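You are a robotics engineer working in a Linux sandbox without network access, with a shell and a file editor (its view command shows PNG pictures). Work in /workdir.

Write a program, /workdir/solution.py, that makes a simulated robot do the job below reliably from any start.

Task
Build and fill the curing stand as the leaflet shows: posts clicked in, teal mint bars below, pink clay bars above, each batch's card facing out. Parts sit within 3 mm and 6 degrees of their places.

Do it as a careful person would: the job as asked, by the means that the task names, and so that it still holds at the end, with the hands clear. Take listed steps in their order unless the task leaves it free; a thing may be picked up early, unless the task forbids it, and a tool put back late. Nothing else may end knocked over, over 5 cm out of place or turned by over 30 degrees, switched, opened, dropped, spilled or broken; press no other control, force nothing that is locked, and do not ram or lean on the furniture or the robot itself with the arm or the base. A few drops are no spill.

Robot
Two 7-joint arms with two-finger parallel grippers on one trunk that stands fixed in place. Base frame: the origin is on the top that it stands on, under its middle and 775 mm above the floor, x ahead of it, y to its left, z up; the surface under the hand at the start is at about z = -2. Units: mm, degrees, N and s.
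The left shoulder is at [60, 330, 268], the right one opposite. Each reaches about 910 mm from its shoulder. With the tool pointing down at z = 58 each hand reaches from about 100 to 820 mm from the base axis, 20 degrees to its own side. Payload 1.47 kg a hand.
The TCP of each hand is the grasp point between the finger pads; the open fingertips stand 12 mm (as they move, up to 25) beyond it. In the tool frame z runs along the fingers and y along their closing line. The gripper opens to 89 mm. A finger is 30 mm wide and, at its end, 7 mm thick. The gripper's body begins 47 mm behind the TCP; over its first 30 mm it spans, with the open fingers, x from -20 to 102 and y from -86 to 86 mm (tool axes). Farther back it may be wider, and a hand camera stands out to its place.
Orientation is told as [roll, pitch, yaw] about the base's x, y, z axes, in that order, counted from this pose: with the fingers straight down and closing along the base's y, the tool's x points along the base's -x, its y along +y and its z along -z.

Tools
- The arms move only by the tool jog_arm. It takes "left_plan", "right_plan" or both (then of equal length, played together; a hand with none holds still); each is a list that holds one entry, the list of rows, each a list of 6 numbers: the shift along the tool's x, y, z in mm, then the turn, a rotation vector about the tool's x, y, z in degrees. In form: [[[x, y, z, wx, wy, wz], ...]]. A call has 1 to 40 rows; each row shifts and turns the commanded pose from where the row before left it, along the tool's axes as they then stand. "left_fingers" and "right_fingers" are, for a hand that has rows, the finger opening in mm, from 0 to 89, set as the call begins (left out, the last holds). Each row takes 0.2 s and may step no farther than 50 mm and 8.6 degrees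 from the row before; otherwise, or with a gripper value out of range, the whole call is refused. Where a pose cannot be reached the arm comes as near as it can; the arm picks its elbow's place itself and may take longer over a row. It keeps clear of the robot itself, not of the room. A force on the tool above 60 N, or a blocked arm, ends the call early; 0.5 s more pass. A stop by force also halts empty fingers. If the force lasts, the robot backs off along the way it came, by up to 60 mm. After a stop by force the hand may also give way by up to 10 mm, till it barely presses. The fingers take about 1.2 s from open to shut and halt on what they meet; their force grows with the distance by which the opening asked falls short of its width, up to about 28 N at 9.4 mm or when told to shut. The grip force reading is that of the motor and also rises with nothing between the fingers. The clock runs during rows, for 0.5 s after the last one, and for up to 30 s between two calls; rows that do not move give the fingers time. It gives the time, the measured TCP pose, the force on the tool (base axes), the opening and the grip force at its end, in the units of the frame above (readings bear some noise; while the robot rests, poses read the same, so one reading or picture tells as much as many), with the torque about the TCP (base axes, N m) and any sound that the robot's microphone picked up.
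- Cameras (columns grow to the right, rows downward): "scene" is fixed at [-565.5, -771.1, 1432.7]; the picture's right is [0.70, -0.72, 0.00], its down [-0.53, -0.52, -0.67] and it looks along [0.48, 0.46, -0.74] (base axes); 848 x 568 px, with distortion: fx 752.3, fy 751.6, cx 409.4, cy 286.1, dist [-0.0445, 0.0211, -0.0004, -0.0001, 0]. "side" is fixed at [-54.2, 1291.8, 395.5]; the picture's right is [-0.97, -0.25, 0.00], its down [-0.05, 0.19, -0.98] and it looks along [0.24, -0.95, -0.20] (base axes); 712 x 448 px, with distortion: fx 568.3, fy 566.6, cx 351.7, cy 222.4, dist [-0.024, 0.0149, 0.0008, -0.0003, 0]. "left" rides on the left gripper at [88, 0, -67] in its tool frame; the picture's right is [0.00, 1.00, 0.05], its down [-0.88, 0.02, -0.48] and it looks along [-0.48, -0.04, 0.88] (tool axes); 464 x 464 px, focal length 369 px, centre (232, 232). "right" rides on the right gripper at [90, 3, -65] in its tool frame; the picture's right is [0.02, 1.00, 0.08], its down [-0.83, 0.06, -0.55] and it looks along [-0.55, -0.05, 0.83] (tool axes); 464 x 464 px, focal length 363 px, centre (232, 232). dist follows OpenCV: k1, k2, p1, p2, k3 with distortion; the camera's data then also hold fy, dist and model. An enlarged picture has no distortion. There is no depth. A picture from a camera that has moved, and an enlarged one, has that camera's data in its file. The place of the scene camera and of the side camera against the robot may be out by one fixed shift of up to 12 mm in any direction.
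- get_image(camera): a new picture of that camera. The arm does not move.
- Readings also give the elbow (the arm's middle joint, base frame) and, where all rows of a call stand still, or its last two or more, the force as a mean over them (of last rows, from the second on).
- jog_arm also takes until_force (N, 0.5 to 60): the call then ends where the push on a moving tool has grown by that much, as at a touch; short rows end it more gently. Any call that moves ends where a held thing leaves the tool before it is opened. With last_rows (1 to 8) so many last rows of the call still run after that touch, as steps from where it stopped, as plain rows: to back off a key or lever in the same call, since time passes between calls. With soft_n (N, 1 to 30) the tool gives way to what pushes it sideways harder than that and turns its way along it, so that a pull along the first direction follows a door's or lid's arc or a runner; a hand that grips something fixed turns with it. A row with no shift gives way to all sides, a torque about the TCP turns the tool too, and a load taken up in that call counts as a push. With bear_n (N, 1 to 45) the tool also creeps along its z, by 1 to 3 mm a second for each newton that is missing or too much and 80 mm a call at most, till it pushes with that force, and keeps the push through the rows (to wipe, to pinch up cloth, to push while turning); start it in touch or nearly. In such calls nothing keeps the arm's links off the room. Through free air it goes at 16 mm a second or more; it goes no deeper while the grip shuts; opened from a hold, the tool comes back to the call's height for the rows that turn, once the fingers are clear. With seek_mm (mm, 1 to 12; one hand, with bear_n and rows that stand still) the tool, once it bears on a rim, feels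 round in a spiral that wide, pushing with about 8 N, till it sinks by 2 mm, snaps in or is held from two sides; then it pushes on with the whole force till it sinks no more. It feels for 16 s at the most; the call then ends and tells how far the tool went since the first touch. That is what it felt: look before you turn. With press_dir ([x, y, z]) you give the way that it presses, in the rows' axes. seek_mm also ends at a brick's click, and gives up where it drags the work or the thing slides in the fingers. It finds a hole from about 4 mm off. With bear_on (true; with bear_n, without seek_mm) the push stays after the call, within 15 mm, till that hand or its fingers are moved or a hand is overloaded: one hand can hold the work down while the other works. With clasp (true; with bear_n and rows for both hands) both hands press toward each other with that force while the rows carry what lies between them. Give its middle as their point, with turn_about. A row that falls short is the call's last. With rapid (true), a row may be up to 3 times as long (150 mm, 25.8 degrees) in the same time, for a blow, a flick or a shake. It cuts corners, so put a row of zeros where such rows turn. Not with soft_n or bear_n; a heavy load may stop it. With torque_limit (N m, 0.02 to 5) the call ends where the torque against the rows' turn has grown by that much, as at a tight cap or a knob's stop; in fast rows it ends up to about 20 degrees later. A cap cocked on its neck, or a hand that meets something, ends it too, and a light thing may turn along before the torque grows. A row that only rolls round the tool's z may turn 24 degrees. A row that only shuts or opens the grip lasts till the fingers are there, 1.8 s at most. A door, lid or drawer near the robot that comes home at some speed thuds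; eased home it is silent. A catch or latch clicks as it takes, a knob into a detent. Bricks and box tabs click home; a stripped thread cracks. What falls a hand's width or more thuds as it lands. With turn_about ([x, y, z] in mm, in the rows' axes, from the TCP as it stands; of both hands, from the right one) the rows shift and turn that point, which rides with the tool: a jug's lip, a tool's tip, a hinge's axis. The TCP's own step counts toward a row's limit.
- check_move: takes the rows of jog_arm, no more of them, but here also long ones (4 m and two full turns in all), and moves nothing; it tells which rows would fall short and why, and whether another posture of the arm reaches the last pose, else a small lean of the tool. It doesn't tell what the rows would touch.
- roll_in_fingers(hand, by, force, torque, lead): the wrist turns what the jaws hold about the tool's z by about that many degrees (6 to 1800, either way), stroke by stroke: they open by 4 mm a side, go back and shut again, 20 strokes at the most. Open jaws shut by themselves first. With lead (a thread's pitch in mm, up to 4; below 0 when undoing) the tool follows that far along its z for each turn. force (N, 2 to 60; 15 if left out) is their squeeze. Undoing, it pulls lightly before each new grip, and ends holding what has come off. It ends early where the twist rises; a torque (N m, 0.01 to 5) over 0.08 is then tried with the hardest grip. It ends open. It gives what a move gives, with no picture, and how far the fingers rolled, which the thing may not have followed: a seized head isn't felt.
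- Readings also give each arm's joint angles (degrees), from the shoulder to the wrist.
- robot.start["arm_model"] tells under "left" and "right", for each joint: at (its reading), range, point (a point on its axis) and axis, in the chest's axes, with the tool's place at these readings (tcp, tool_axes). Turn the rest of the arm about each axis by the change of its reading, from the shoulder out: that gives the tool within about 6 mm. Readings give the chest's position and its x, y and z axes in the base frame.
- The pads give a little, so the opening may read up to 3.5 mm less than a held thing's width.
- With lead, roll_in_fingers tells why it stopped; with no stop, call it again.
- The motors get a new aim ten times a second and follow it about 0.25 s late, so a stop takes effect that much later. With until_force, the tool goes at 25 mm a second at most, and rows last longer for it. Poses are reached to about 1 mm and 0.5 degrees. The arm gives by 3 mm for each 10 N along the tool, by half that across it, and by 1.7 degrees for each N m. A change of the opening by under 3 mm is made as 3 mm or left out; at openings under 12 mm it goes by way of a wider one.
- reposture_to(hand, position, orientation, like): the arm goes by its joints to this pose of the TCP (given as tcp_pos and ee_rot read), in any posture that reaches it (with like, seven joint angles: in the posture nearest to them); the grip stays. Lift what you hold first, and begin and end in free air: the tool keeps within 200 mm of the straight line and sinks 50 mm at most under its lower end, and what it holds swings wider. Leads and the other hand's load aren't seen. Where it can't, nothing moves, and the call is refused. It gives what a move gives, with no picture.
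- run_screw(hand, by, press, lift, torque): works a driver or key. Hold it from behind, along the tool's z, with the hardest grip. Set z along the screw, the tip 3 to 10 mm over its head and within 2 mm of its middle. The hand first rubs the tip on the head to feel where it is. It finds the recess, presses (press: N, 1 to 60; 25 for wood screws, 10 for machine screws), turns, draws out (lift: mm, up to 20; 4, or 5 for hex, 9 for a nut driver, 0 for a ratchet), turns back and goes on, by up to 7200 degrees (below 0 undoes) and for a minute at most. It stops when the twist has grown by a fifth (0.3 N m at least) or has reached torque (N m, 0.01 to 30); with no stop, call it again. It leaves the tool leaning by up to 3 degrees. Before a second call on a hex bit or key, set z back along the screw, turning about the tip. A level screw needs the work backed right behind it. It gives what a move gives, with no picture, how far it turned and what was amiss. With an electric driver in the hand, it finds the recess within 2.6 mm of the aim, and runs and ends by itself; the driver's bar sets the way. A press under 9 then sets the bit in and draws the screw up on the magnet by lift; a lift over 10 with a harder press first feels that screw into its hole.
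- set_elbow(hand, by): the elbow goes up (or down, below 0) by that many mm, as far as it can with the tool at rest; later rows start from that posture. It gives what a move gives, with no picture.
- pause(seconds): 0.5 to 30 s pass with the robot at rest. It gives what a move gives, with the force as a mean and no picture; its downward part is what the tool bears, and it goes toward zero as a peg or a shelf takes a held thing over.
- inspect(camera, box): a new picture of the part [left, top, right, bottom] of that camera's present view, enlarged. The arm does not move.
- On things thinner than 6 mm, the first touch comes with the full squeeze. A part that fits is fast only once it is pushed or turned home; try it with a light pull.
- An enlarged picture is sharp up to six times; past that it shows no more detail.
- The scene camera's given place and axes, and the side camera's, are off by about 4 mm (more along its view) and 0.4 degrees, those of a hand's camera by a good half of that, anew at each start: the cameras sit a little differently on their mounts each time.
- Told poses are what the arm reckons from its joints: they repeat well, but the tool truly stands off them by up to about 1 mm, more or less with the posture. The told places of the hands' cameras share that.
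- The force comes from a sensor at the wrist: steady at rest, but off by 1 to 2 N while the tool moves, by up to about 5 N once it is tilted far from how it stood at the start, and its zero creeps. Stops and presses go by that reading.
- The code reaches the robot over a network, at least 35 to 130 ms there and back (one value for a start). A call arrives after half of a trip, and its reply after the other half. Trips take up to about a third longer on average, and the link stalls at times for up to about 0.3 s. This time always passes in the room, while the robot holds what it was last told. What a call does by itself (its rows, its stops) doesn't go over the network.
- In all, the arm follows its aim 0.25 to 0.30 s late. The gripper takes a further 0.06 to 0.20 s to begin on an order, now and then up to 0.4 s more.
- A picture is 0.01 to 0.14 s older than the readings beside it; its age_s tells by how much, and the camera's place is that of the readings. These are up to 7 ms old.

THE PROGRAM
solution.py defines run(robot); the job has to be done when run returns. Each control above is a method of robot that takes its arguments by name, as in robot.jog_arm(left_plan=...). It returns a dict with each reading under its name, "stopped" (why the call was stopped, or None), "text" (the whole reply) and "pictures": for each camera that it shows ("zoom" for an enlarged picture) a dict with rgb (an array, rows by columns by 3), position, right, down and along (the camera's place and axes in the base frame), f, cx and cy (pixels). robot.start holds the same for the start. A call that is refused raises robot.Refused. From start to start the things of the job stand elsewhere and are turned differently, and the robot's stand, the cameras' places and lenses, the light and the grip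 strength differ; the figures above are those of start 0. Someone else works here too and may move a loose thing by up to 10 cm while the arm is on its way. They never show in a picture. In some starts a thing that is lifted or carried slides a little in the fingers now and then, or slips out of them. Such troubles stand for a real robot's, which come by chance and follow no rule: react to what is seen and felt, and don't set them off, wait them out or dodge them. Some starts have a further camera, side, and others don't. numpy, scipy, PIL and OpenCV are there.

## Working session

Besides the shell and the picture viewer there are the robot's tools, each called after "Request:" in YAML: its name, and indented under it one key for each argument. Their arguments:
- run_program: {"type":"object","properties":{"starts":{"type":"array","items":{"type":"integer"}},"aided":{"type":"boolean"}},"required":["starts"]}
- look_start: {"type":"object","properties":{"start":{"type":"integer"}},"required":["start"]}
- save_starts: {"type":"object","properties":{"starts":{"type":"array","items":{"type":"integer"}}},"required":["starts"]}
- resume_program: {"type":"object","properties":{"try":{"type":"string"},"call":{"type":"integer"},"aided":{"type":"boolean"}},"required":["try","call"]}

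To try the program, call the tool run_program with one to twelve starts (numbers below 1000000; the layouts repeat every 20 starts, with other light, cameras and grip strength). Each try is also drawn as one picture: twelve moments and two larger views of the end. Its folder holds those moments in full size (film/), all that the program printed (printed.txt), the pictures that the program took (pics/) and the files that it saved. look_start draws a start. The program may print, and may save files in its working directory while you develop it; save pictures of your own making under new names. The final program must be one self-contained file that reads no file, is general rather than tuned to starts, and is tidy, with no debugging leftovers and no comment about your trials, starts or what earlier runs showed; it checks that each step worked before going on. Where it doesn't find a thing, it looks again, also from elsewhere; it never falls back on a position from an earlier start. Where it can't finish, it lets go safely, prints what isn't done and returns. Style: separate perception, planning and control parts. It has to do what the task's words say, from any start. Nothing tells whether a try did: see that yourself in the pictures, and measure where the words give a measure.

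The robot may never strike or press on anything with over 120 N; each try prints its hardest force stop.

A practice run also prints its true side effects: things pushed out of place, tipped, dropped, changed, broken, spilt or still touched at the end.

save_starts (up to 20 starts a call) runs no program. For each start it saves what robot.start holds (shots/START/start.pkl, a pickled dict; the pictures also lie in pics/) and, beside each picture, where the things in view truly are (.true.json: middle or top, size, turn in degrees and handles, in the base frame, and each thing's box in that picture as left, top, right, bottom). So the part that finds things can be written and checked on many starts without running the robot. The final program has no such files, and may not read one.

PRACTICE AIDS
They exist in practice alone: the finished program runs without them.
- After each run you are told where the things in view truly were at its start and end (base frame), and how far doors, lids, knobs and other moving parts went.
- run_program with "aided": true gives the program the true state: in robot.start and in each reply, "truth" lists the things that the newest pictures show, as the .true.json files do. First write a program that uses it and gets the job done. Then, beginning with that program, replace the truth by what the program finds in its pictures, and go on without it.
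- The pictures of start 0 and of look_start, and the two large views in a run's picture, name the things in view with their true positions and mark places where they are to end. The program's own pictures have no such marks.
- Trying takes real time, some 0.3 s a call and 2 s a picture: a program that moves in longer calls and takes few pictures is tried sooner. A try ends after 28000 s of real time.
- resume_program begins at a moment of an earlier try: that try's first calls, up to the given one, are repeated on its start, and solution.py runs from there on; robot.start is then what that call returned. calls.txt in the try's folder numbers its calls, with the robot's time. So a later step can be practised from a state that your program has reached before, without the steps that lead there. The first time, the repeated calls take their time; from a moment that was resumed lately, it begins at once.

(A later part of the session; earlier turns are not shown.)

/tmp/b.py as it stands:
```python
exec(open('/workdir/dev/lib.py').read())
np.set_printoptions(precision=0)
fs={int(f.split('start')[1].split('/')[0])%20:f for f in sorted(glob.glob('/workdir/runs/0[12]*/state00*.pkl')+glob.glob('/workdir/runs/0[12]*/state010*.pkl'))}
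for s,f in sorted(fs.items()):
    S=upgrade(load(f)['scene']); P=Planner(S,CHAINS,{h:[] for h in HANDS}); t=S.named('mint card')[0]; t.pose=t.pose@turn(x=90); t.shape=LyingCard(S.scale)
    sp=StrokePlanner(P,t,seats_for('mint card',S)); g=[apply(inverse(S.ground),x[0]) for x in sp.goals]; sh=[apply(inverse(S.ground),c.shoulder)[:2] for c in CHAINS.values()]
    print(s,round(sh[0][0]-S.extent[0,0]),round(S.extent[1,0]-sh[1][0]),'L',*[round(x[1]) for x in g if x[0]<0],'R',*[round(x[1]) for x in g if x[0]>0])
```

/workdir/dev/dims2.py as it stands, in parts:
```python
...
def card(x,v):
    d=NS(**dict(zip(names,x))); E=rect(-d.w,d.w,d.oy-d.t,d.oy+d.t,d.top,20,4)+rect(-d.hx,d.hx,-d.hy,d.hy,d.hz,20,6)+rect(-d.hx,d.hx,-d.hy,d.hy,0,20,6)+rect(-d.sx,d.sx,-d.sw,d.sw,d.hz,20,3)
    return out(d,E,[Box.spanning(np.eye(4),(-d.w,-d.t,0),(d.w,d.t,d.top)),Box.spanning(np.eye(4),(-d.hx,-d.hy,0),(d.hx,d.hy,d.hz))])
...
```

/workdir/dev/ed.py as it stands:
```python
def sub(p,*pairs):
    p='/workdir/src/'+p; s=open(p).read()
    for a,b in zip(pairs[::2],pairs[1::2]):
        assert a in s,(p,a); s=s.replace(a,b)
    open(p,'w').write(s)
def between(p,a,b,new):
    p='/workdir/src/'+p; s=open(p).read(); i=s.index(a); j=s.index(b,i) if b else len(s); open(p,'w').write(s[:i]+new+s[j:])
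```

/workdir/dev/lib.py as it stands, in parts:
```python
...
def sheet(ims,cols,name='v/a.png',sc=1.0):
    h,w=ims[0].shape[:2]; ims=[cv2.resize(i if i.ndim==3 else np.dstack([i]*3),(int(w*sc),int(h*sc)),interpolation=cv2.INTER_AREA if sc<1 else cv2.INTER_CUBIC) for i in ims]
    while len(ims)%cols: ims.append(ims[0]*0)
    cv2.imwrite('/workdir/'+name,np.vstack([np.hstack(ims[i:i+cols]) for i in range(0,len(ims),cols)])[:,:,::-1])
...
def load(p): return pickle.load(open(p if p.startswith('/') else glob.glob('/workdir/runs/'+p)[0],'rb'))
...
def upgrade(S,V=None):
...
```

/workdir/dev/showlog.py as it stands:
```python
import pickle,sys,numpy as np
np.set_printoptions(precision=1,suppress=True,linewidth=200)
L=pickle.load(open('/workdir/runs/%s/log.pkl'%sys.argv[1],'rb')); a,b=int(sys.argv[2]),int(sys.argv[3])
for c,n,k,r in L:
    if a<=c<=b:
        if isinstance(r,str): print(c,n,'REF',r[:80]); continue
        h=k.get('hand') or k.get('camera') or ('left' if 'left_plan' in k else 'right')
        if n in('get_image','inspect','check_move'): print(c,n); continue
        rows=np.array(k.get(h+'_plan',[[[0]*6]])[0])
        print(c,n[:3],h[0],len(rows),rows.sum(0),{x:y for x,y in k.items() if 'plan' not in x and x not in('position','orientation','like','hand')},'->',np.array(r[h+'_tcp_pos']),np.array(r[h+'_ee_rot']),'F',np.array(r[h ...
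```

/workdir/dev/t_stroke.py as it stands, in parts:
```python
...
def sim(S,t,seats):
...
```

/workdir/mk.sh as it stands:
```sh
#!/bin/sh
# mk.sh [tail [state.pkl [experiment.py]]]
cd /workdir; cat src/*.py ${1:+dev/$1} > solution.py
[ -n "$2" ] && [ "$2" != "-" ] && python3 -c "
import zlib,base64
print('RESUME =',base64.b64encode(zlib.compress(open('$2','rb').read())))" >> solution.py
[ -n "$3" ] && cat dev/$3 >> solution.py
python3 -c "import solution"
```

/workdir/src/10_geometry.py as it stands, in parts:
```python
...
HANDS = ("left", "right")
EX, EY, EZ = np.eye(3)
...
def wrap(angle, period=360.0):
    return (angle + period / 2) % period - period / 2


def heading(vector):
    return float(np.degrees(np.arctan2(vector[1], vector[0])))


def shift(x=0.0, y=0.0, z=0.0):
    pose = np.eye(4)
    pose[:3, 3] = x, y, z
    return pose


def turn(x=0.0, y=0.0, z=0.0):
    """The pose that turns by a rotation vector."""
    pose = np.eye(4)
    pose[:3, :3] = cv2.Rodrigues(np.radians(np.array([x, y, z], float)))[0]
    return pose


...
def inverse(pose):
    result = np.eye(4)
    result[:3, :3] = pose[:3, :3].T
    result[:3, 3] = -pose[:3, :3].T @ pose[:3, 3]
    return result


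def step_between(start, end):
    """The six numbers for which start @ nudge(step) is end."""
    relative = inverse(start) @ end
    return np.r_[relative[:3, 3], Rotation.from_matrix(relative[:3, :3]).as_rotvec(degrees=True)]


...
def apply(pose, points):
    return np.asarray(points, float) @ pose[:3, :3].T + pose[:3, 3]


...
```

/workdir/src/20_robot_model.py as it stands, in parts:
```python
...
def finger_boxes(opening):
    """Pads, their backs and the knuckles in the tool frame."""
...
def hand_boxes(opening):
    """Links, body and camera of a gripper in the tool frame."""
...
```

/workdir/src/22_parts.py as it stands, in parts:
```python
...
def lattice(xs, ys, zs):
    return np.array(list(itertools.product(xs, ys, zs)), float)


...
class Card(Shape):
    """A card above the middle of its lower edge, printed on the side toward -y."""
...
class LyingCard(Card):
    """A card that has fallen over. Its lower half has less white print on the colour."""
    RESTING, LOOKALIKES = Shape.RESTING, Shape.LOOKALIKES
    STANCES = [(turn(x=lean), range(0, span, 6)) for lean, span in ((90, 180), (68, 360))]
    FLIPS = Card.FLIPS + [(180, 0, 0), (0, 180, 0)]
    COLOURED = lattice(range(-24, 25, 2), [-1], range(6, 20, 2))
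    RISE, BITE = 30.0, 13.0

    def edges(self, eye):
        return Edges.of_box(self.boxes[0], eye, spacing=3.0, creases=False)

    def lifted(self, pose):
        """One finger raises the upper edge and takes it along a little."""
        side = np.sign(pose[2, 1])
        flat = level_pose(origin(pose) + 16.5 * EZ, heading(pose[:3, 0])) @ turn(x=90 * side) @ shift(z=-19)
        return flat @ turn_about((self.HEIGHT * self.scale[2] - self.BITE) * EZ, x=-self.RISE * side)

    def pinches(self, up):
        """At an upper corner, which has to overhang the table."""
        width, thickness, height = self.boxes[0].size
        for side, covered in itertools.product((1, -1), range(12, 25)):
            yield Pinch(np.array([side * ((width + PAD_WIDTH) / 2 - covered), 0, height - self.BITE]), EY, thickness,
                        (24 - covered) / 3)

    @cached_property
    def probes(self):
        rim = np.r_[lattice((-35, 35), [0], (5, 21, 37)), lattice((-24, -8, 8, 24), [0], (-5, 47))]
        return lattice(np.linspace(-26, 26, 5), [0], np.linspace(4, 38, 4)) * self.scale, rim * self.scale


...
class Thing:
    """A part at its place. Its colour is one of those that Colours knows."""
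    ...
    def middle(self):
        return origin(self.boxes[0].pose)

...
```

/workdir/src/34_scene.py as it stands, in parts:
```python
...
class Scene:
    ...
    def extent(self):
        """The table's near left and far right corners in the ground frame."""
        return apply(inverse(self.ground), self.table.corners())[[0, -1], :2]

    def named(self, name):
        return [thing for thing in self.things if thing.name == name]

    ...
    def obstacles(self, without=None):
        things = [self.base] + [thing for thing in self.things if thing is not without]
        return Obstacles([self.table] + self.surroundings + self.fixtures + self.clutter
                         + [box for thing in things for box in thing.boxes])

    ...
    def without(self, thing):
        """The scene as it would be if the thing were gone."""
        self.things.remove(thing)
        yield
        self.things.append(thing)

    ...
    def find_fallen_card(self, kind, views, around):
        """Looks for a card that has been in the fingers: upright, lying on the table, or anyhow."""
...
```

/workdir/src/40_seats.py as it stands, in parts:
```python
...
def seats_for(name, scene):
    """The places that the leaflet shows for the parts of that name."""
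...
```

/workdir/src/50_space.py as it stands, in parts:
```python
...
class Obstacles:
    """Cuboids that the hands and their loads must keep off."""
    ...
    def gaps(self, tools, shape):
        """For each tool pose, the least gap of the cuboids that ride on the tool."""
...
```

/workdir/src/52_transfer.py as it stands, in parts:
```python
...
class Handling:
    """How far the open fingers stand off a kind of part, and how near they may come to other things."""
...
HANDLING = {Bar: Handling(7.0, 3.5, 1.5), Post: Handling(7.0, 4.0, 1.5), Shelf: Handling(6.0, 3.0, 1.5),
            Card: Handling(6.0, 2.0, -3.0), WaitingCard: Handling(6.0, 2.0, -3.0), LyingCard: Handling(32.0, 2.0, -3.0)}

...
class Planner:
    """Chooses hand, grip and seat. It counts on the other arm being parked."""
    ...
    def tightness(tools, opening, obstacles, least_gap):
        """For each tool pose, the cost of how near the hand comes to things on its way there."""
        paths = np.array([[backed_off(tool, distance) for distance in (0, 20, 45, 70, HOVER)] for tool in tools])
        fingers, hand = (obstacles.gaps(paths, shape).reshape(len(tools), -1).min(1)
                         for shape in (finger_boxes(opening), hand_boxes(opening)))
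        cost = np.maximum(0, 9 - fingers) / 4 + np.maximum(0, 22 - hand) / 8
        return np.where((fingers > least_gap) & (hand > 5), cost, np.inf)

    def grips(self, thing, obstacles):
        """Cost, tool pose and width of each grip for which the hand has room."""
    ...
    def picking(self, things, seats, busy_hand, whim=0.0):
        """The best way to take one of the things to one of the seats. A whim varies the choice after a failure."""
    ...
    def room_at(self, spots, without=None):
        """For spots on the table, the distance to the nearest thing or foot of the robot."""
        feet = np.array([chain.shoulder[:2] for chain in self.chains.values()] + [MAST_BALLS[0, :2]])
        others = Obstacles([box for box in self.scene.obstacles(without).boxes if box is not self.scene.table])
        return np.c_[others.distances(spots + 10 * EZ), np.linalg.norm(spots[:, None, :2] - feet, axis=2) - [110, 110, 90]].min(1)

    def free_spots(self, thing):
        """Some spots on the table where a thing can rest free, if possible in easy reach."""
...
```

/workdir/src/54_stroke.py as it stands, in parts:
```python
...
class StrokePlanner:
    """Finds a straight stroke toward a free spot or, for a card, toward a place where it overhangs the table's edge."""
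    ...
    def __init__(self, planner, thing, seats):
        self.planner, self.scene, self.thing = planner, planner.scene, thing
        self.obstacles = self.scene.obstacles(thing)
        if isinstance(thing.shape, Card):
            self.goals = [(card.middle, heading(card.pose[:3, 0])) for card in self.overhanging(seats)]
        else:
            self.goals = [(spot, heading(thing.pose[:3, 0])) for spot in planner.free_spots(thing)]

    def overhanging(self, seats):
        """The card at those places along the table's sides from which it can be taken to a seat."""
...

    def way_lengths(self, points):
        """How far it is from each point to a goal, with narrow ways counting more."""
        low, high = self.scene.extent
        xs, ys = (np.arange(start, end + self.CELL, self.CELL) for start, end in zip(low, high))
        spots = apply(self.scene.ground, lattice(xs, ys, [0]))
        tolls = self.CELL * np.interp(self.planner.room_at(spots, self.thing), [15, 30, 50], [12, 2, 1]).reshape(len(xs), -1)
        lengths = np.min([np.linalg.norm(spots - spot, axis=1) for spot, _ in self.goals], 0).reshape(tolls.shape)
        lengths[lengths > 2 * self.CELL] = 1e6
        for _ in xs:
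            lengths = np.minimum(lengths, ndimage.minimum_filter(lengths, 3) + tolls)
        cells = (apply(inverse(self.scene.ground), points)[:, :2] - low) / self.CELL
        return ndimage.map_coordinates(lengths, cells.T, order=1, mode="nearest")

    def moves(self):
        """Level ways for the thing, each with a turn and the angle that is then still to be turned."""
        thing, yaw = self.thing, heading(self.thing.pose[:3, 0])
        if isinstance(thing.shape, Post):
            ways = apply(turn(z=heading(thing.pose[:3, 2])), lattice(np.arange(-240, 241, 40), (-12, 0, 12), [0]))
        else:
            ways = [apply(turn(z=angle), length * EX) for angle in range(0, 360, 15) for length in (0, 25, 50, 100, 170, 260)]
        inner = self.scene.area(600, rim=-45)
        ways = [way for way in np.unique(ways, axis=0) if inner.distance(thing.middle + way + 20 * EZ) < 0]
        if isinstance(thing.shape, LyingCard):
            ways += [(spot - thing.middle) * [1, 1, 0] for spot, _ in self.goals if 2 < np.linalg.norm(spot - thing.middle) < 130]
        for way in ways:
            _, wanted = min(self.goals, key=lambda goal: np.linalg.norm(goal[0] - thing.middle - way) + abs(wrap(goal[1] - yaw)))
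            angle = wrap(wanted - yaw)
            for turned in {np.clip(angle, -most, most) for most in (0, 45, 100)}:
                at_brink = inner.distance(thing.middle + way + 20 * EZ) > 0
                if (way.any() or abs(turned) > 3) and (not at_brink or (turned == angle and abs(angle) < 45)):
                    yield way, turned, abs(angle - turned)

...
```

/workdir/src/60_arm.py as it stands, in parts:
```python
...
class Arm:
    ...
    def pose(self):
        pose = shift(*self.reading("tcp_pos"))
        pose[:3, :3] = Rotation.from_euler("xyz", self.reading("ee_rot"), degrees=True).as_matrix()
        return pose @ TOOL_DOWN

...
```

```bash
cd /workdir && python3 - <<'E'
exec(open('/workdir/dev/ed.py').read())
sub('22_parts.py','RISE, BITE = 30.0','RISE, BITE = 32.0')
sub('52_transfer.py','(hand > 5)','(hand > 6)')
E
time python3 /tmp/b.py | cut -c1-190; python3 dev/t_stroke.py
```

```text
0 308 174 L -421 -379 -371 -329 -321 -279 -271 -229 -221 -179 -171 -129 -121 -79 -71 -29 -21 29 79 129 179 R -421 -379 -371 -329 -321 -279 -271 -229 -221 -179 -171 -129 -121 -79 -71 -29 29 7
1 367 288 L -423 -377 -373 -327 -323 -277 -273 -227 -223 -177 -173 -127 -123 -73 -23 27 77 127 177 R -423 -377 -373 -327 -323 -277 -273 -227 -223 -177 -173 -127 -123 -77 -73 -23 27 77 127 17
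2 305 276 L -423 -377 -373 -327 -323 -277 -273 -227 -223 -177 -173 -127 -123 -73 -23 27 77 127 177 R -423 -377 -373 -327 -323 -277 -273 -227 -223 -177 -173 -123 -73 -23 27 77 127 177
3 82 510 L -229 -179 -129 -79 -29 79 129 179 R -421 -379 -371 -329 -321 -279 -271 -221 -171 -121 -71 -21 29 79 129 179
4 447 87 L -420 -380 -370 -330 -320 -280 -270 -230 -220 -180 -170 -130 -120 -70 -20 30 80 130 180 R -130 -80 -30 130 180
5 477 67 L -419 -381 -369 -331 -319 -281 -269 -231 -219 -181 -169 -119 -69 -19 31 81 131 181 R -181 -131 -81 -31 131 181
6 347 217 L -421 -379 -371 -329 -321 -279 -271 -229 -221 -179 -171 -129 -121 -79 -71 -29 -21 29 79 129 179 R -421 -379 -371 -329 -321 -279 -271 -229 -221 -179 -171 -129 -121 -79 -71 -29 -21 
7 381 313 L -421 -379 -371 -329 -321 -279 -271 -229 -221 -179 -171 -121 -71 -21 29 79 129 179 R -421 -379 -371 -329 -321 -279 -271 -229 -221 -179 -171 -121 -71 -21 29 79 129 179
8 330 300 L -421 -379 -371 -329 -321 -279 -271 -229 -221 -179 -171 -129 -121 -71 -21 29 79 129 179 R -421 -379 -371 -329 -321 -279 -271 -229 -221 -179 -171 -129 -121 -79 -71 -21 29 79 129 17
9 178 512 L -422 -378 -372 -328 -322 -278 -272 -228 -222 -178 -172 -128 -122 -78 -72 -22 28 78 128 178 R -422 -378 -372 -328 -322 -272 -222 -172 -122 -72 -22 28 78 128 178
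10 307 387 L -422 -378 -372 -328 -322 -278 -272 -228 -222 -178 -172 -128 -122 -72 -22 28 78 128 178 R -422 -378 -372 -328 -322 -278 -272 -228 -222 -172 -122 -72 -22 28 78 128 178
11 516 179 L -424 -376 -374 -326 -324 -276 -274 -226 -224 -174 -124 -74 -24 26 76 126 176 R -424 -376 -374 -326 -324 -276 -274 -226 -224 -176 -174 -126 -124 -76 -74 -24 26 76 126 176
12 249 308 L -421 -379 -371 -329 -321 -279 -271 -229 -221 -179 -171 -129 -121 -79 -71 -21 29 79 129 179 R -421 -379 -371 -329 -321 -279 -271 -229 -221 -179 -171 -129 -121 -79 -71 -29 -21 29 
13 81 649 L -423 -373 -323 -273 -223 R -423 -373 -323 -273 -223 -173 -123 -73
14 400 99 L -421 -379 -371 -329 -321 -279 -271 -229 -221 -179 -171 -129 -121 -71 -21 29 79 129 179 R -179 -129 -79 -29 79 129 179
15 372 283 L -422 -378 -372 -328 -322 -278 -272 -228 -222 -178 -172 -122 -72 -22 28 78 128 178 R -422 -378 -372 -328 -322 -278 -272 -228 -222 -178 -172 -128 -122 -78 -72 -22 28 78 128 178
16 79 771 L -422 -372 -322 -272 -222 -172 R
17 459 180 L -423 -377 -373 -327 -323 -277 -273 -227 -223 -173 -123 -73 -23 27 77 127 177 R -423 -377 -373 -327 -323 -277 -273 -227 -223 -177 -173 -127 -123 -77 -73 -27 -23 27 77 127 177
18 214 435 L -421 -379 -371 -329 -321 -279 -271 -229 -221 -179 -171 -129 -121 -79 -71 -21 29 79 129 179 R -421 -379 -371 -329 -321 -279 -271 -229 -221 -171 -121 -71 -21 29 79 129 179
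19 76 565 L -227 -177 -127 -77 -27 77 127 177 R -423 -377 -373 -323 -273 -223 -173 -123 -73 -23 27 77 127
 | l [-12.   2.] 0 sl9 1s | take post r sl42>42 14.1 1s | take post l sl30>59 14.3 1s
start0/d0124 108  | l [-6. 24.] -8 sl0 5s | l [  0. 100.] 0 sl0 5s | l [59. 69.] 0 sl0 5s | l [-107.    5.] 0 sl0 5s | take mint card l sl57>0 13.3 0s
start0/d0153 111  | r [   0. -100.] 0 sl0 5s | r [-14. -97.] 0 sl0 5s | r [50. -2.] 0 sl0 5s | r [-50.   2.] 0 sl0 5s | r [50. -2.] 0 sl0 5s | r [-50.   2.] 0 sl0 5s | r [50. -2.] 0 sl0 5s | r [-50.   2.] 0 sl0 5s | r [50. -2.] 0 sl0 5s
start13/d0126 12  | take mint card r sl20>10 5.5 0s
start13/d0154 6  | take clay card r sl5>7 2.7 0s
start16/d0135 14  | take post l sl0>0 1.1 2s | take mint card r sl14>0 3.2 0s
start16/d0163 90  | r [ 35. -35.] 0 sl29 5s | r [ 12. -22.] 0 sl42 5s | r [-130. -225.] 0 sl42 5s | r [-260.    0.] 100 sl19 4s | r [-184.  184.] 79 sl0 5s | r [-6. 24.] 0 sl0 8s | l [-85. 147.] 0 sl42 7s | l [-120.  120.] 0 sl9 5s | l [-48. -13.] 0 sl0 5s
start18/d0125 116  | l [184. 184.] 99 sl0 6s | l [-260.   -0.] 79 sl0 6s | l [48. 44.] 0 sl0 6s | take mint card l sl57>0 11.5 0s
start18/d0154 1  | take clay card r sl0>0 1.1 0s
start3/d0126 29  | take mint card l sl30>0 4.0 0s
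start3/d0156 90  | r [ -44. -164.] -2 sl0 4s | r [-86. -56.] 0 sl0 4s | r [-108.  -10.] 0 sl0 4s | take clay card r sl58>0 12.7 0s
start5/d0126 90  | l [  0. 170.] -3 sl0 3s | l [ 9. 85.] 0 sl0 3s | l [-100.    4.] 0 sl0 3s | l [-50.   2.] 0 sl0 3s | take mint card l sl57>0 12.4 0s
start5/d0156 110  | r [   0. -170.] 8 sl0 3s | r [-21. -42.] 0 sl0 3s NONE 7s
start9/d0126 118  | l [-147.   85.] 0 sl0 7s | l [  0. 100.] 0 sl0 6s | l [54. 61.] 0 sl0 6s | take mint card l sl57>0 13.7 0s
start9/d0156 90  | r [ 12. -22.] -20 sl0 6s | r [   0. -170.] 0 sl0 6s | r [ 70. -82.] 0 sl0 6s | take clay card r sl57>0 12.0 0s
real	1m31.055s
user	1m31.159s
sys	0m0.054s
```

```bash
cd /workdir && cat > /tmp/c.py <<'E'
__name__='x'; exec(open('/workdir/dev/t_stroke.py').read())
np.set_printoptions(precision=1)
for f in ('025_start5/d0156.pkl',):
    S,V,p,tt=load(f); upgrade(S); k='clay card'
    S.find_fallen_card(Thing(k,Card(S.scale),'streak'),V,p); t=S.named(k)[0]; seats=seats_for('mint card',S)
    print(sim(S,t,seats)); P=Planner(S,CHAINS,{h:[] for h in HANDS}); sp=StrokePlanner(P,t,seats); O=S.obstacles(t)
    print(min((step_between(c.pose,t.pose) for c in sp.overhanging(seats)),key=lambda s:abs(s).max()), apply(inverse(S.ground),t.middle), S.extent)
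    print([(O.gaps([tool],finger_boxes(66))[0].round(1),O.gaps([tool],hand_boxes(66))[0].round(1)) for _,tool,w in P.grips(t,Obstacles([S.fixtures[0]]))][::6])
E
python3 /tmp/c.py
```

```text
 | r [   0. -170.] 8 sl0 3s | r [-21.2 -41.5] 0 sl0 3s NONE 7s
[  0.   -0.  161.4   0.   -0.   -0. ] [593.3 -30.7   1. ] [[-603.3 -498. ]
 [ 600.3  339. ]]
[(np.float64(8.2), np.float64(6.8)), (np.float64(5.2), np.float64(6.8)), (np.float64(2.2), np.float64(6.8)), (np.float64(-0.8), np.float64(6.7)), (np.float64(-3.3), np.float64(3.7)), (np.float64(-15.4), np.float64(-18.3)), (np.float64(-15.4), np.float64(-18.3)), (np.float64(-15.4), np.float64(-18.3)), (np.float64(-15.4), np.float64(-18.3))]
```

```bash
cd /workdir && python3 - <<'E'
exec(open('/workdir/dev/ed.py').read())
between('54_stroke.py','        if isinstance(thing.shape, Card):\n            self.goals','    def way_lengths','''        self.goals, self.angle = self.overhangs(seats) if isinstance(thing.shape, Card) else (planner.free_spots(thing), 0.0)

    def overhangs(self, seats):
        """The spots along the table's sides from which the card can be taken to a seat, and the turn that it needs."""
        scene, thing, options = self.scene, self.thing, []
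        for yaw in (0, 180):
            flat = turn(z=yaw) @ turn(x=90 * np.sign(thing.pose[2, 1]))
            cards = [Thing(thing.name, LyingCard(scene.scale), "card", scene.ground @ shift(*spot) @ flat)
                     for spot in lattice(scene.extent[:, 0] + [7, -7], range(-400, 201, 50), [1])]
            with scene.without(thing):
                spots = [card.middle for card in cards
                         if self.planner.room_at(card.middle[None])[0] > 40 and self.planner.picking([card], seats, None)]
            angle = wrap(heading(cards[0].pose[:3, 0]) - heading(thing.pose[:3, 0]))
            nearest = min((np.linalg.norm(spot - thing.middle) for spot in spots), default=np.inf)
            options.append((nearest + abs(angle), spots, angle))
        return min(options, key=lambda option: option[0])[1:]

''')
sub('54_stroke.py','for spot, _ in self.goals','for spot in self.goals','thing, yaw = self.thing, heading(self.thing.pose[:3, 0])','thing, angle = self.thing, self.angle',
'''            _, wanted = min(self.goals, key=lambda goal: np.linalg.norm(goal[0] - thing.middle - way) + abs(wrap(goal[1] - yaw)))
            angle = wrap(wanted - yaw)
''','')
sub('22_parts.py','+ 16.5 * EZ','+ 17.3 * EZ','shift(z=-19)','shift(z=-20.5)')
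sub('52_transfer.py','Handling(32.0','Handling(33.5')
E
python3 dev/t_stroke.py; ./mk.sh tail_log.py runs/031_start0/state0477.pkl
```

```text
 | l [-12.   2.] 0 sl9 1s | take post r sl42>42 14.1 1s | take post l sl30>59 14.3 1s
start0/d0124 108  | l [-6. 24.] -8 sl0 4s | l [  0. 100.] 0 sl0 4s | l [-48.  75.] 0 sl0 4s | take mint card l sl57>0 12.4 0s
start0/d0153 111  | r [   0. -100.] 0 sl0 4s | r [-71. -94.] 0 sl0 4s | take clay card r sl57>0 14.6 0s
start13/d0126 12  | take mint card r sl20>10 5.5 0s
start13/d0154 6  | take clay card r sl5>7 2.7 0s
start16/d0135 14  | take post l sl0>0 1.1 1s | take mint card r sl14>0 3.2 0s
start16/d0163 90  | r [ 35. -35.] 0 sl29 4s | r [ 12. -22.] 0 sl42 5s | r [-130. -225.] 0 sl42 4s | r [-260.    0.] 100 sl19 4s | r [-184.  184.] 79 sl0 4s | r [-6. 24.] 0 sl0 8s | l [-85. 147.] 0 sl42 6s | l [-120.  120.] 0 sl9 5s | l [-48. -13.] 0 sl0 5s
start18/d0125 116  | l [  0. 100.] 0 sl0 6s | l [-71.  71.] 0 sl0 6s | l [-64.  45.] 0 sl0 6s | take mint card l sl58>0 11.4 0s
start18/d0154 1  | take clay card r sl0>0 1.1 0s
start3/d0126 29  | take mint card l sl30>0 4.0 0s
start3/d0156 90  | r [ -85. -147.] -2 sl0 3s | r [-164.  -44.] 0 sl0 3s | r [ 11. -39.] 0 sl0 4s | take clay card r sl58>0 12.6 0s
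start5/d0126 90  | l [  0. 170.] -3 sl0 3s | l [-6. 24.] 0 sl0 3s | l [-12.  22.] 0 sl0 3s | l [-100.    0.] 0 sl0 3s | l [-33.  46.] 0 sl0 3s | take mint card l sl57>0 12.3 0s
start5/d0156 110  | l [   0. -100.] 8 sl0 3s | r [ 87. -50.] 0 sl0 3s | r [ 53. -68.] 0 sl0 3s | take clay card r sl57>0 13.7 0s
start9/d0126 118  | l [-147.   85.] 0 sl0 6s | l [  0. 100.] 0 sl0 6s | l [110.  65.] 0 sl0 6s | take mint card l sl57>0 11.2 0s
start9/d0156 90  | r [ 12. -22.] -20 sl0 6s | r [   0. -170.] 0 sl0 6s | r [ 70. -82.] 0 sl0 6s | take clay card r sl57>0 11.9 0s
```

```bash
cd /workdir && cat > dev/x_nobars.py <<'E'
STEPS = ("mint card", "post", "upper shelf", "clay card")
E
./mk.sh tail_log.py runs/025_start5/state0209.pkl x_nobars.py
```

```text
(no output)
```

Request:
resume_program:
  try: "025_start5"
  call: 209
  aided: true

```text
start 5: the program ran to its end; ended at 2879 s after 1445 calls; force stops 0; side effects: none; picture: runs/034_start5/film.png
truly, at the start (base frame, mm): upper shelf middle [272.0, 179.0, 9.0], turned -96.0 degrees; mint soap bar middle [156.0, 190.0, 25.0], turned 142.0 degrees; mint soap bar middle [561.0, 589.0, 25.0], turned 13.0 degrees; mint soap bar middle [264.0, -59.0, 25.0], turned -109.0 degrees; mint soap bar middle [384.0, 437.0, 25.0], turned 138.0 degrees; mint soap bar middle [361.0, -120.0, 25.0], turned 89.0 degrees; mint soap bar middle [101.0, -28.0, 25.0], turned -54.0 degrees; mint card middle [440.0, 574.0, 23.0], turned -92.0 degrees; clay soap bar middle [193.0, 386.0, 25.0], turned 73.0 degrees; clay soap bar middle [340.0, 683.0, 25.0], turned -58.0 degrees; clay soap bar middle [356.0, 555.0, 25.0], turned -116.0 degrees; clay soap bar middle [318.0, -243.0, 25.0], turned -114.0 degrees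; clay soap bar middle [122.0, -106.0, 25.0], turned 23.0 degrees; clay soap bar middle [211.0, -289.0, 25.0], turned 157.0 degrees; clay card middle [408.0, -192.0, 23.0], turned -92.0 degrees; shelf post middle [477.0, 425.0, 58.0], turned -92.0 degrees
truly, at the end (base frame, mm): upper shelf middle [407.0, 191.0, 114.0], turned -92.0 degrees; mint soap bar middle [156.0, 190.0, 25.0], turned 142.0 degrees; mint soap bar middle [561.0, 589.0, 25.0], turned 13.0 degrees; mint soap bar middle [264.0, -59.0, 25.0], turned -109.0 degrees; mint soap bar middle [384.0, 437.0, 25.0], turned 138.0 degrees; mint soap bar middle [361.0, -120.0, 25.0], turned 89.0 degrees; mint soap bar middle [101.0, -28.0, 25.0], turned -54.0 degrees; mint card middle [366.0, 190.0, 44.0], turned -2.0 degrees; clay soap bar middle [193.0, 386.0, 25.0], turned 73.0 degrees; clay soap bar middle [334.0, 679.0, 25.0], turned -55.0 degrees; clay soap bar middle [356.0, 555.0, 25.0], turned -116.0 degrees; clay soap bar middle [318.0, -243.0, 25.0], turned -114.0 degrees; clay soap bar middle [122.0, -106.0, 25.0], turned 23.0 degrees; clay soap bar middle [211.0, -289.0, 25.0], turned 157.0 degrees; clay card middle [369.0, 193.0, 128.0], turned -92.0 degrees; shelf post middle [436.0, 52.0, 67.0], turned 83.0 degrees
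```

```bash
cd /workdir && d=$(ls -d runs/* | tail -1); echo $d; grep -v "^ *$" $d/printed.txt | grep -v " update \|saved\|False missing" | cut -c1-150 | head -120
```

```text
runs/034_start5
  searched 4 [476.6 425.2  39.3] True missing {'clay card': 1}
  searched 10 None True missing {'post': 1}
DRAW mint card left [410.9 534.4   0.8] > [410.9 704.4   0.3] turn -4 slant 0 call 260 t 402.6
   touch touch rest [-0.3  0.4 10.4] F [0.6 0.5 0.8] w 27.9
   fit24 draw mint card 1 0.00 [ 0.8 -0.   1.1 -0.   1.3 -0. ] err [  6.9 127.2  -0.7] tilt 90
  searched 4 [391.6 705.3  39.3] True missing {'post': 1}
  searched 10 None True missing {'post': 1}
DRAW mint card left [405.3 577.2   0.6] > [405.3 747.2   0.3] turn 18 slant 0 call 318 t 522.0
   touch touch rest [ 0.4  0.4 10.3] F [0.4 0.  1.4] w 27.9
   fit47 draw mint card 1 0.00 [ 1.2  0.  -4.9 -0.   0.7  0. ] err [-17.7 110.   -0.8] tilt 90
  searched 4 [386.  748.   39.3] True missing {'post': 1}
  searched 10 None True missing {'post': 1}
DRAW mint card left [417.6 637.    1. ] > [417.6 737.    0.3] turn -5 slant 0 call 376 t 623.9
   touch touch rest [ 0.2 -0.1 10. ] F [0.1 0.  1.1] w 28.8
   fit70 draw mint card 1 0.25 [ 1.3 -0.1 -0.7  0.  -4.4 -0. ] err [-0.1 33.2 -0.7] tilt 90
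  searched 4 [398.4 737.8  39.3] True missing {'post': 1}
  searched 10 None True missing {'post': 1}
DRAW mint card left [416.9 704.2   1.2] > [391.9 747.5   0.3] turn -4 slant 0 call 433 t 722.4
   touch touch rest [ 0.3 -0.   9.7] F [ 0.3 -0.3  1.2] w 27.6
   fit93 draw mint card 1 0.47 [6.5 0.2 8.1 0.4 0.  0.7] err [-0.2 10.7 -0.8] tilt 90
  searched 4 [372.7 748.3  39.3] True missing {'post': 1}
  searched 10 None True missing {'post': 1}
DRAW mint card left [399.5 730.7   0.9] > [381.8 748.4   0.3] turn -0 slant 0 call 489 t 819.1
   touch touch rest [ 0.2  0.1 10.1] F [0.5 0.2 1.2] w 28.5
   fit116 draw mint card 1 0.96 [ 5.1 -0.6  3.4  0.  -0.1  0. ] err [-0.1  0.2 -0.1] tilt 90
  searched 4 [372.7 748.3  39.3] True missing {'post': 1}
  searched 10 None True missing {'post': 1}
DRAW mint card left [384.8 743.5   1.2] > [284.8 743.5   0.3] turn -0 slant 0 call 546 t 913.6
   touch touch rest [0.5 0.1 9.9] F [0.6 0.2 1.4] w 27.9
   fit140 draw mint card 1 0.26 [-2.8 -0.3  1.5  0.   1.4 -0. ] err [-22.6   1.8  -0.4] tilt 90
  searched 4 [265.5 744.3  39.3] True missing {'post': 1}
  searched 10 None True missing {'post': 1}
DRAW mint card left [309.  744.8   0.3] > [209.  797.6   0.3] turn 1 slant 0 call 600 t 1009.3
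   touch touch rest [ 0.1  0.3 10.6] F [0.7 0.3 1.4] w 27.6
   fit162 draw mint card 1 0.06 [-6.1  0.  -0.9 -0.   1.7 -0. ] err [-37.7  27.2  -0.8] tilt 90
  searched 4 [189.7 798.5  39.3] True missing {'post': 1}
  searched 10 None True missing {'post': 1}
DRAW mint card left [245.4 776.6   1.6] > [209.  797.6   0.3] turn 2 slant 0 call 655 t 1112.8
   touch touch rest [0.3 0.2 9.2] F [0.4 0.7 0.9] w 27.9
   fit184 draw mint card 1 0.96 [ 3.6 -0.5  5.8  0.   2.6  0. ] err [-0.4  0.9  0.7] tilt 90
  searched 4 [189.7 798.5  39.3] True missing {'post': 1}
  searched 10 None True missing {'mint bar': 1, 'clay bar': 1, 'post': 1}
DRAW mint card left [214.3 793.3   0.9] > [258.9 795.5   0.3] turn 3 slant 0 call 707 t 1211.6
   touch touch rest [-0.1  0.  10.2] F [0.3 0.5 0.5] w 28.5
   fit207 draw mint card 1 0.96 [ 3.4 -0.1 -5.3  0.  -2.9  0. ] err [0.5 0.4 0.4] tilt 90
  searched 3 [ 122.  -105.3   39.3] True missing {'mint bar': 1, 'post': 1}
  searched 10 None True missing {'post': 1}
TAKE mint card left [234. 794.   1.] w2 slant 58 cost 12.8 call 757 t 1327.7 real 941
   fit229 approach mint card 2 0.94 [ 0.4 -1.   0.2  0.1 -0.3  0. ] 
   close mint card 0.94 needed 0.82 
   fit230 put mint card 1 0.74 [ -9.7   1.3 -41.6   0.5  23.9  -0.1] err [  1.2   4.8 -45.2] tilt 7
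   fit231 put mint card 1 0.70 [-34.2  -6.6 -20.4  -2.8  12.2  -1. ] err [ -4.7  16.5 -64.2] tilt 31
   fit232 put mint card 1 0.68 [-72.1  -4.6 -17.6  -3.1  54.6   0.4] err [ -3.   59.  -91.8] tilt 43
   touch put_down_here rest [-0.5 -0.4 64.8] F [0.8 0.7 0.6] w 1.9
  searched 4 [233.8 793.7  39.3] True missing {'post': 1}
  searched 10 None True missing {'post': 1}
TAKE mint card left [379. 123.  30.] w2 slant 25 cost 4.1 call 835 t 1453.3 real 1078
   fit254 approach mint card 2 0.72 [-8.  -1.4  1.  -1.  12.2 -5.1] 
   close mint card 0.59 needed 0.60 LOW
   fit255 approach mint card 1 0.63 [-1.3  0.7  0.5  0.2 -0.3 -1.5] err [ 5.7 -0.6  8.8] tilt 90
   fit256 put mint card 1 0.62 [-0.6 -0.5  0.1  0.1  0.  -0.4] err [2.  2.7 8.2] tilt 77
   rack [ 0.1 -0.   0.2  0.   0.  -0. ] 0.88
   touch seat_card rest [ 0.3  0.3 22.9] F [0.  0.7 0. ] w 1.9
   touch dip rest [ 0.7 -0.4  4.8] F [-0.3  0.6  0.1] w 1.9
   touch dip rest [ 0.3 -0.4  4.9] F [-0.2  0.9  0. ] w 1.9
   touch dip rest [0.6 0.  4.9] F [-0.2  0.7 -0.2] w 1.9
   touch dip rest [-0.   0.1  4.8] F [0.  0.6 0. ] w 1.9
   touch dip rest [-0.   0.1  4.8] F [ 0.   0.6 -0.1] w 1.9
   touch dip rest [-0.2 -0.   4.5] F [ 0.1  0.5 -0.7] w 1.9
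   touch seat_card rest [-0.1  0.2  7.9] F [0.  0.3 0.4] w 1.9
   press 2 Fz 6 side 2 False
   seat True [ -9.    2.5 -18.8   0.1   0.1  -0.1] F [-0.1  0.9  0.9]
   fit257 leave mint card 1 0.81 [ 0.2 -0.4  0.5  3.4  0.1  0.8] err [ 0.8  3.9 -8.4] tilt 90
TAKE post left [466. 473.  95.] w15 slant 0 cost 0.1 call 893 t 1563.8 real 1187
   fit258 approach post 1 0.79 [-0.7  0.1  0.3  0.  -0.1  5.5] 
   close post 0.81 needed 0.67 
   fit259 put post 1 0.83 [-0.  -0.1  0.1  0.1  0.3 -0. ] 
   rack [ 0.3 -0.3  0.  -0.   0.   0. ] 0.89
   touch touch_down rest [-0.   0.   7.4] F [-0.1  0.6 -0.1] w 14.9
   seat True [ 0.  -0.  -2.4  0.   0.4  0.2] F [-0.1  0.6 -0.1]
   touch touch rest [ 0.6  0.2 12.2] F [-0.2  0.4  0. ] w 0.0
   !! jog_arm 915 None ['heard: snap']
   press 4 Fz 12 side 1 True
TAKE post left [457. -46.  95.] w15 slant 0 cost 0.5 call 917 t 1610.5 real 1228
   fit260 approach post 1 0.80 [ 0.8  0.2 -1.3  0.1 -0.2 16.8] 
   fit261 approach post 1 0.80 [-0.1  1.   0.6  0.1 -0.1  2.1] 
   close post 0.85 needed 0.68 
   fit262 put post 1 0.87 [-0.7 -0.6  1.6  0.1  0.6 -0. ] 
   rack [ 0.1  0.1  0.   0.  -0.   0. ] 0.94
   touch touch_down rest [0.  0.  6.3] F [-0.3  0.5  0. ] w 14.3
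   seat True [ 0.  -0.  -1.3 -0.   0.   0.1] F [-0.3  0.5  0. ]
   touch touch rest [-0.1  0.  12.3] F [-0.5  0.4  0. ] w 0.0
   !! jog_arm 939 None ['heard: snap']
   press 5 Fz 18 side 2 True
TAKE post right [ 454. -111.   96.] w15 slant 0 cost 0.9 call 941 t 1653.0 real 1266
   fit263 approach post 1 0.80 [ 0.8  0.8 -1.7  0.2 -0.1  4. ] 
   close post 0.80 needed 0.68 
   fit264 put post 1 0.83 [-0.2 -0.3  0.7 -0.5  0.5 -0. ] 
   rack [ 0.2  0.2  0.1  0.   0.  -0. ] 0.71
   touch touch_down rest [-0.1  0.4 16.1] F [-0.6  0.  -0.5] w 14.3
   !! jog_arm 957 stopped in row 3 (right hand): it sank and bears again, or is held from two sides; the commanded pose is now the measured one []
   seek ['the right tool went since the first touch: [-0.3, -0.5, -9.4]', 'stopped in row 3 (right hand): it sank and bears again, or is held from two
   seat True [-0.2 -0.2 -1.6 -0.   0.1 -0.5] F [-0.4  0.4  0.1]
   touch touch rest [ 0.4 -0.  12.2] F [-0.4  0.4  0.2] w 0.0
   !! jog_arm 969 None ['heard: snap']
   press 6 Fz 20 side 2 True
   TROUBLE 971 a post is nowhere to be seen
Looking again: a post is nowhere to be seen.
  searched 4 [ 453.2 -111.9   39.3] True missing {'post': 1}
  searched 10 None True missing {'post': 1}
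   TROUBLE 1017 a post is nowhere to be seen
Looking again: a post is nowhere to be seen.
  searched 4 [ 453.2 -111.9   39.3] True missing {'post': 1}
  searched 10 None True missing {'post': 1}
   TROUBLE 1067 a post is nowhere to be seen
Looking again: a post is nowhere to be seen.
  searched 4 [ 453.2 -111.9   39.3] True missing {'post': 1}
  searched 10 None True missing {'post': 1}
   TROUBLE 1114 a post is nowhere to be seen
Looking again: a post is nowhere to be seen.
```

```bash
cd /workdir && d=runs/034_start5; grep -v "^ *$" $d/printed.txt | grep -v " update \|saved\|False missing\|nowhere\|missing {'post': 1}\|touch touch \|touch dip" | cut -c1-150 | awk '/TAKE post right/{n++} n' | tail -n +12 | head -70; python3 dev/showlog.py 034_start5 264 268 | cut -c1-200; python3 - <<'E'
exec(open('/workdir/dev/lib.py').read())
sheet([cv2.imread('/workdir/runs/034_start5/f%03d.jpg'%n)[:,:,::-1] for n in (230,231,232)],3)
E
```

```text
  searched 10 None True missing {}
TAKE post left [423. 405.  94.] w15 slant 11 cost 2.1 call 1164 t 2018.2 real 1594
   fit364 approach mint bar 1 0.82 [-0.5  0.3  0.6  0.  -0.2  0. ] err [-0.   0.4  0. ] tilt 0
   fit365 approach post 1 0.46 [  8.4 -10.7   0.5   6.    4.9 -12.1] 
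   TROUBLE 1168 there is no room for that grip on the post
Looking again: there is no room for that grip on the post.
TAKE post left [433. 396.  94.] w15 slant 14 cost 1.7 call 1168 t 2031.7 real 1604
   fit366 approach mint bar 1 0.94 [-0.   0.2  0.2 -0.  -0.   0.2] err [-0.2  0.2  0.3] tilt 0
   fit367 approach post 1 0.11 [ 0.6 -3.6  0.7 -0.   0.   0.2] 
   TROUBLE 1172 the post is not where it was
Looking again: the post is not where it was.
  searched 4 [433.3 395.6  39.3] True missing {}
TAKE post left [490. 427.  27.] w15 slant 33 cost 15.8 call 1337 t 2298.6 real 1838
   fit445 approach mint bar 1 0.92 [-0.4  0.3 -0.2 -0.   0.  -0.1] err [-0.1  0.3  0.2] tilt 0
   fit446 approach post 1 0.70 [-1.2 -1.1  0.   0.7  0.2 -0.2] 
   close post 0.57 needed 0.58 LOW
   fit447 approach mint bar 1 0.92 [-0.1  0.2  0.  -0.  -0.  -0. ] err [-0.2  0.1  0.2] tilt 0
   fit448 approach post 1 0.70 [-0.5 -0.1 -0.2  0.   0.  -0. ] 
   fit449 put post 1 0.68 [ 1.   0.6 -2.2  0.4  0.7  0.2] 
   rack [-0.1 -1.1  0.2 -0.   0.   0.1] 0.90
   touch touch_down rest [ 1.2 -0.6  4.2] F [-0.5  0.3  0.4] w 14.9
   seat True [ 1.4 -0.2 -0.4 -0.2 -0.2 -0.2] F [-0.5  0.3  0.4]
   !! jog_arm 1367 None ['heard: snap']
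   press 7 Fz 24 side 3 True
  searched 4 [414.4 192.2  39.3] True missing {}
TAKE upper shelf right [280. 179.  -1.] w37 slant 10 cost 8.0 call 1385 t 2380.0 real 1908
   fit457 approach upper shelf 1 0.87 [ 0.2  0.4  0.4  0.   0.  -0.1] err [0.6 0.4 0.4] tilt 0
   touch approach rest [ 0.2  0.5 15.8] F [-1.4  1.   1.3] w 48.7
   fit458 approach upper shelf 1 0.12 [ 5.1 -4.9 -1.6 -0.   0.  -0.1] err [22.2 37.8 -1.2] tilt 0
   TROUBLE 1395 the upper shelf is not where it was
Looking again: the upper shelf is not where it was.
  searched 4 [280.  178.6  39.3] True missing {}
TAKE upper shelf left [252. 137.  -1.] w22 slant 0 cost 2.0 call 1414 t 2430.0 real 1948
   fit464 approach upper shelf 1 0.85 [ 0.6 -0.2 -0.1  0.  -0.  -0.1] err [-0.5  0.  -0.1] tilt 0
   close upper shelf 0.76 needed 0.73 
   fit465 put upper shelf 1 0.70 [-0.2 -0.2  0.6 -0.   0.2 -0. ] err [-0.7  0.1  0.1] tilt 0
   rack [ 0.6 -0.4 -0.   0.  -0.   0. ] 0.94
   touch touch_down rest [ 1.2 -0.3  5.8] F [-0.5  0.8  0.1] w 22.0
   seat True [-0.3  0.8 -0.8  0.   0.2  0.1] F [-0.5  0.8  0.1]
   fit466 leave upper shelf 1 0.62 [ 0.8  0.1  0.3  0.  -0.  -0.1] err [ 0.1 -0.3 -1. ] tilt 0
DRAW clay card left [ 379.8 -187.7    7.7] > [ 379.8 -287.7    0.3] turn 9 slant 0 call 1432 t 2465.1
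   fit467 draw clay card 1 0.15 [ 5.8 -0.1  1.7 -0.  -3.5 -0. ] err [ -4.  -39.3  -0.8] tilt 90
  searched 4 [ 399.1 -288.6   39.3] True missing {}
DRAW clay card right [ 382.  -252.6    1.2] > [ 452.7 -323.3    0.3] turn 4 slant 0 call 1458 t 2516.3
   fit472 draw clay card 1 0.02 [ 4.6  0.   4.1 -0.   3.3 -0. ] err [ 21.4 -34.8  -0.7] tilt 90
  searched 4 [ 472.  -324.1   39.3] True missing {}
DRAW clay card right [ 427.2 -293.2    1.3] > [ 497.9 -363.9    0.3] turn 3 slant 0 call 1479 t 2559.7
   fit475 draw clay card 1 0.46 [-7.2  0.  12.8  0.  -1.  -0. ] err [ -0.5 -10.8  -0.7] tilt 90
  searched 4 [ 517.2 -364.7   39.3] True missing {}
DRAW clay card right [ 485.6 -344.4    1.2] > [ 520.1 -406.1    0.3] turn 1 slant 0 call 1502 t 2605.6
   fit477 draw clay card 1 0.52 [-7.7  0.   6.7  0.   0.2  0. ] err [ -0.3 -10.2  -0.7] tilt 90
  searched 4 [ 539.3 -406.9   39.3] True missing {}
DRAW clay card right [ 513.6 -387.5    1.3] > [ 520.1 -406.1    0.3] turn -0 slant 0 call 1526 t 2655.0
   fit479 draw clay card 1 0.96 [-5.2  0.5  0.8 -0.  -1.3 -0. ] err [-0.5  0.6 -0.2] tilt 90
DRAW clay card right [ 519.5 -400.4    0.8] > [ 520.1 -406.1    0.3] turn 1 slant 0 call 1534 t 2676.1
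   fit480 draw clay card 1 0.96 [-1.6  0.6  0.3  0.   0.3  0. ] err [-0.1  0.4 -0.1] tilt 90
TAKE clay card right [ 539. -405.    1.] w2 slant 58 cost 13.8 call 1543 t 2696.6 real 2175
   fit481 approach clay card 2 0.97 [ 0.1  0.4 -0.6 -0.  -0.2 -0. ] 
   close clay card 0.93 needed 0.85 
   fit482 put clay card 1 0.80 [ 83.1  -0.6  26.   -0.3 -83.2   0.9] err [ -3.3 -66.2   7.8] tilt 9
   touch put_down_here rest [  0.4   0.6 162.5] F [-1.   0.8  2.2] w 1.9
   fit483 leave clay card 1 0.75 [-1.   6.6 13.5 -6.6 -2.7 -2.1] err [  5.6 -53.8   7.4] tilt 11
TAKE clay card left [372. 124. 139.] w2 slant 30 cost 11.3 call 1566 t 2739.2 real 2217
   fit484 approach clay card 2 0.45 [-0.9  4.2 -1.2  2.8  2.2  9. ] 
   touch approach rest [-0.4 -0.4  5.4] F [ 0.2  0.9 -0.9] w 13.9
   fit485 approach clay card 1 0.73 [ 1.5  2.4 -1.7  0.3 -5.1  4.8] err [  9.7 -59.5   6.6] tilt 11
   TROUBLE 1582 the fingers did not get hold of the clay card
Looking again: the fingers did not get hold of the clay card.
  searched 4 [378.  120.3  39.3] True missing {}
TAKE clay card left [369. 208. 114.] w2 slant 11 cost 2.0 call 1598 t 2797.1 real 2267
264 jog l 7 [ 0. -0. 70. -0. -0.  0.] {} -> [410.7 534.4  51.2] [   0.     0.1 -178.9] F [0.3 0.3 0.3] w 27.9 
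265 jog l 24 [ 0. -0. 35.  0.  0.  0.] {'until_force': 3} -> [410.6 534.8  26.9] [   0.     0.1 -178.9] F [0.6 0.5 0.8] w 27.9 stopped in row 19 (left hand):
266 jog l 25 [  -1.5 -170.     0.     0.    -0.     3.6] {'bear_n': 4} -> [411.1 704.5  24.9] [ -0.2   0.  177.6] F [ 1.3 -0.2  3.1] w 27.9 
267 jog l 8 [ -0.   0. -95.   0.   0.   0.] {} -> [410.3 703.8 118.6] [ -0.2   0.  177.6] F [0.5 0.4 0. ] w 27.9 
268 get_image
```

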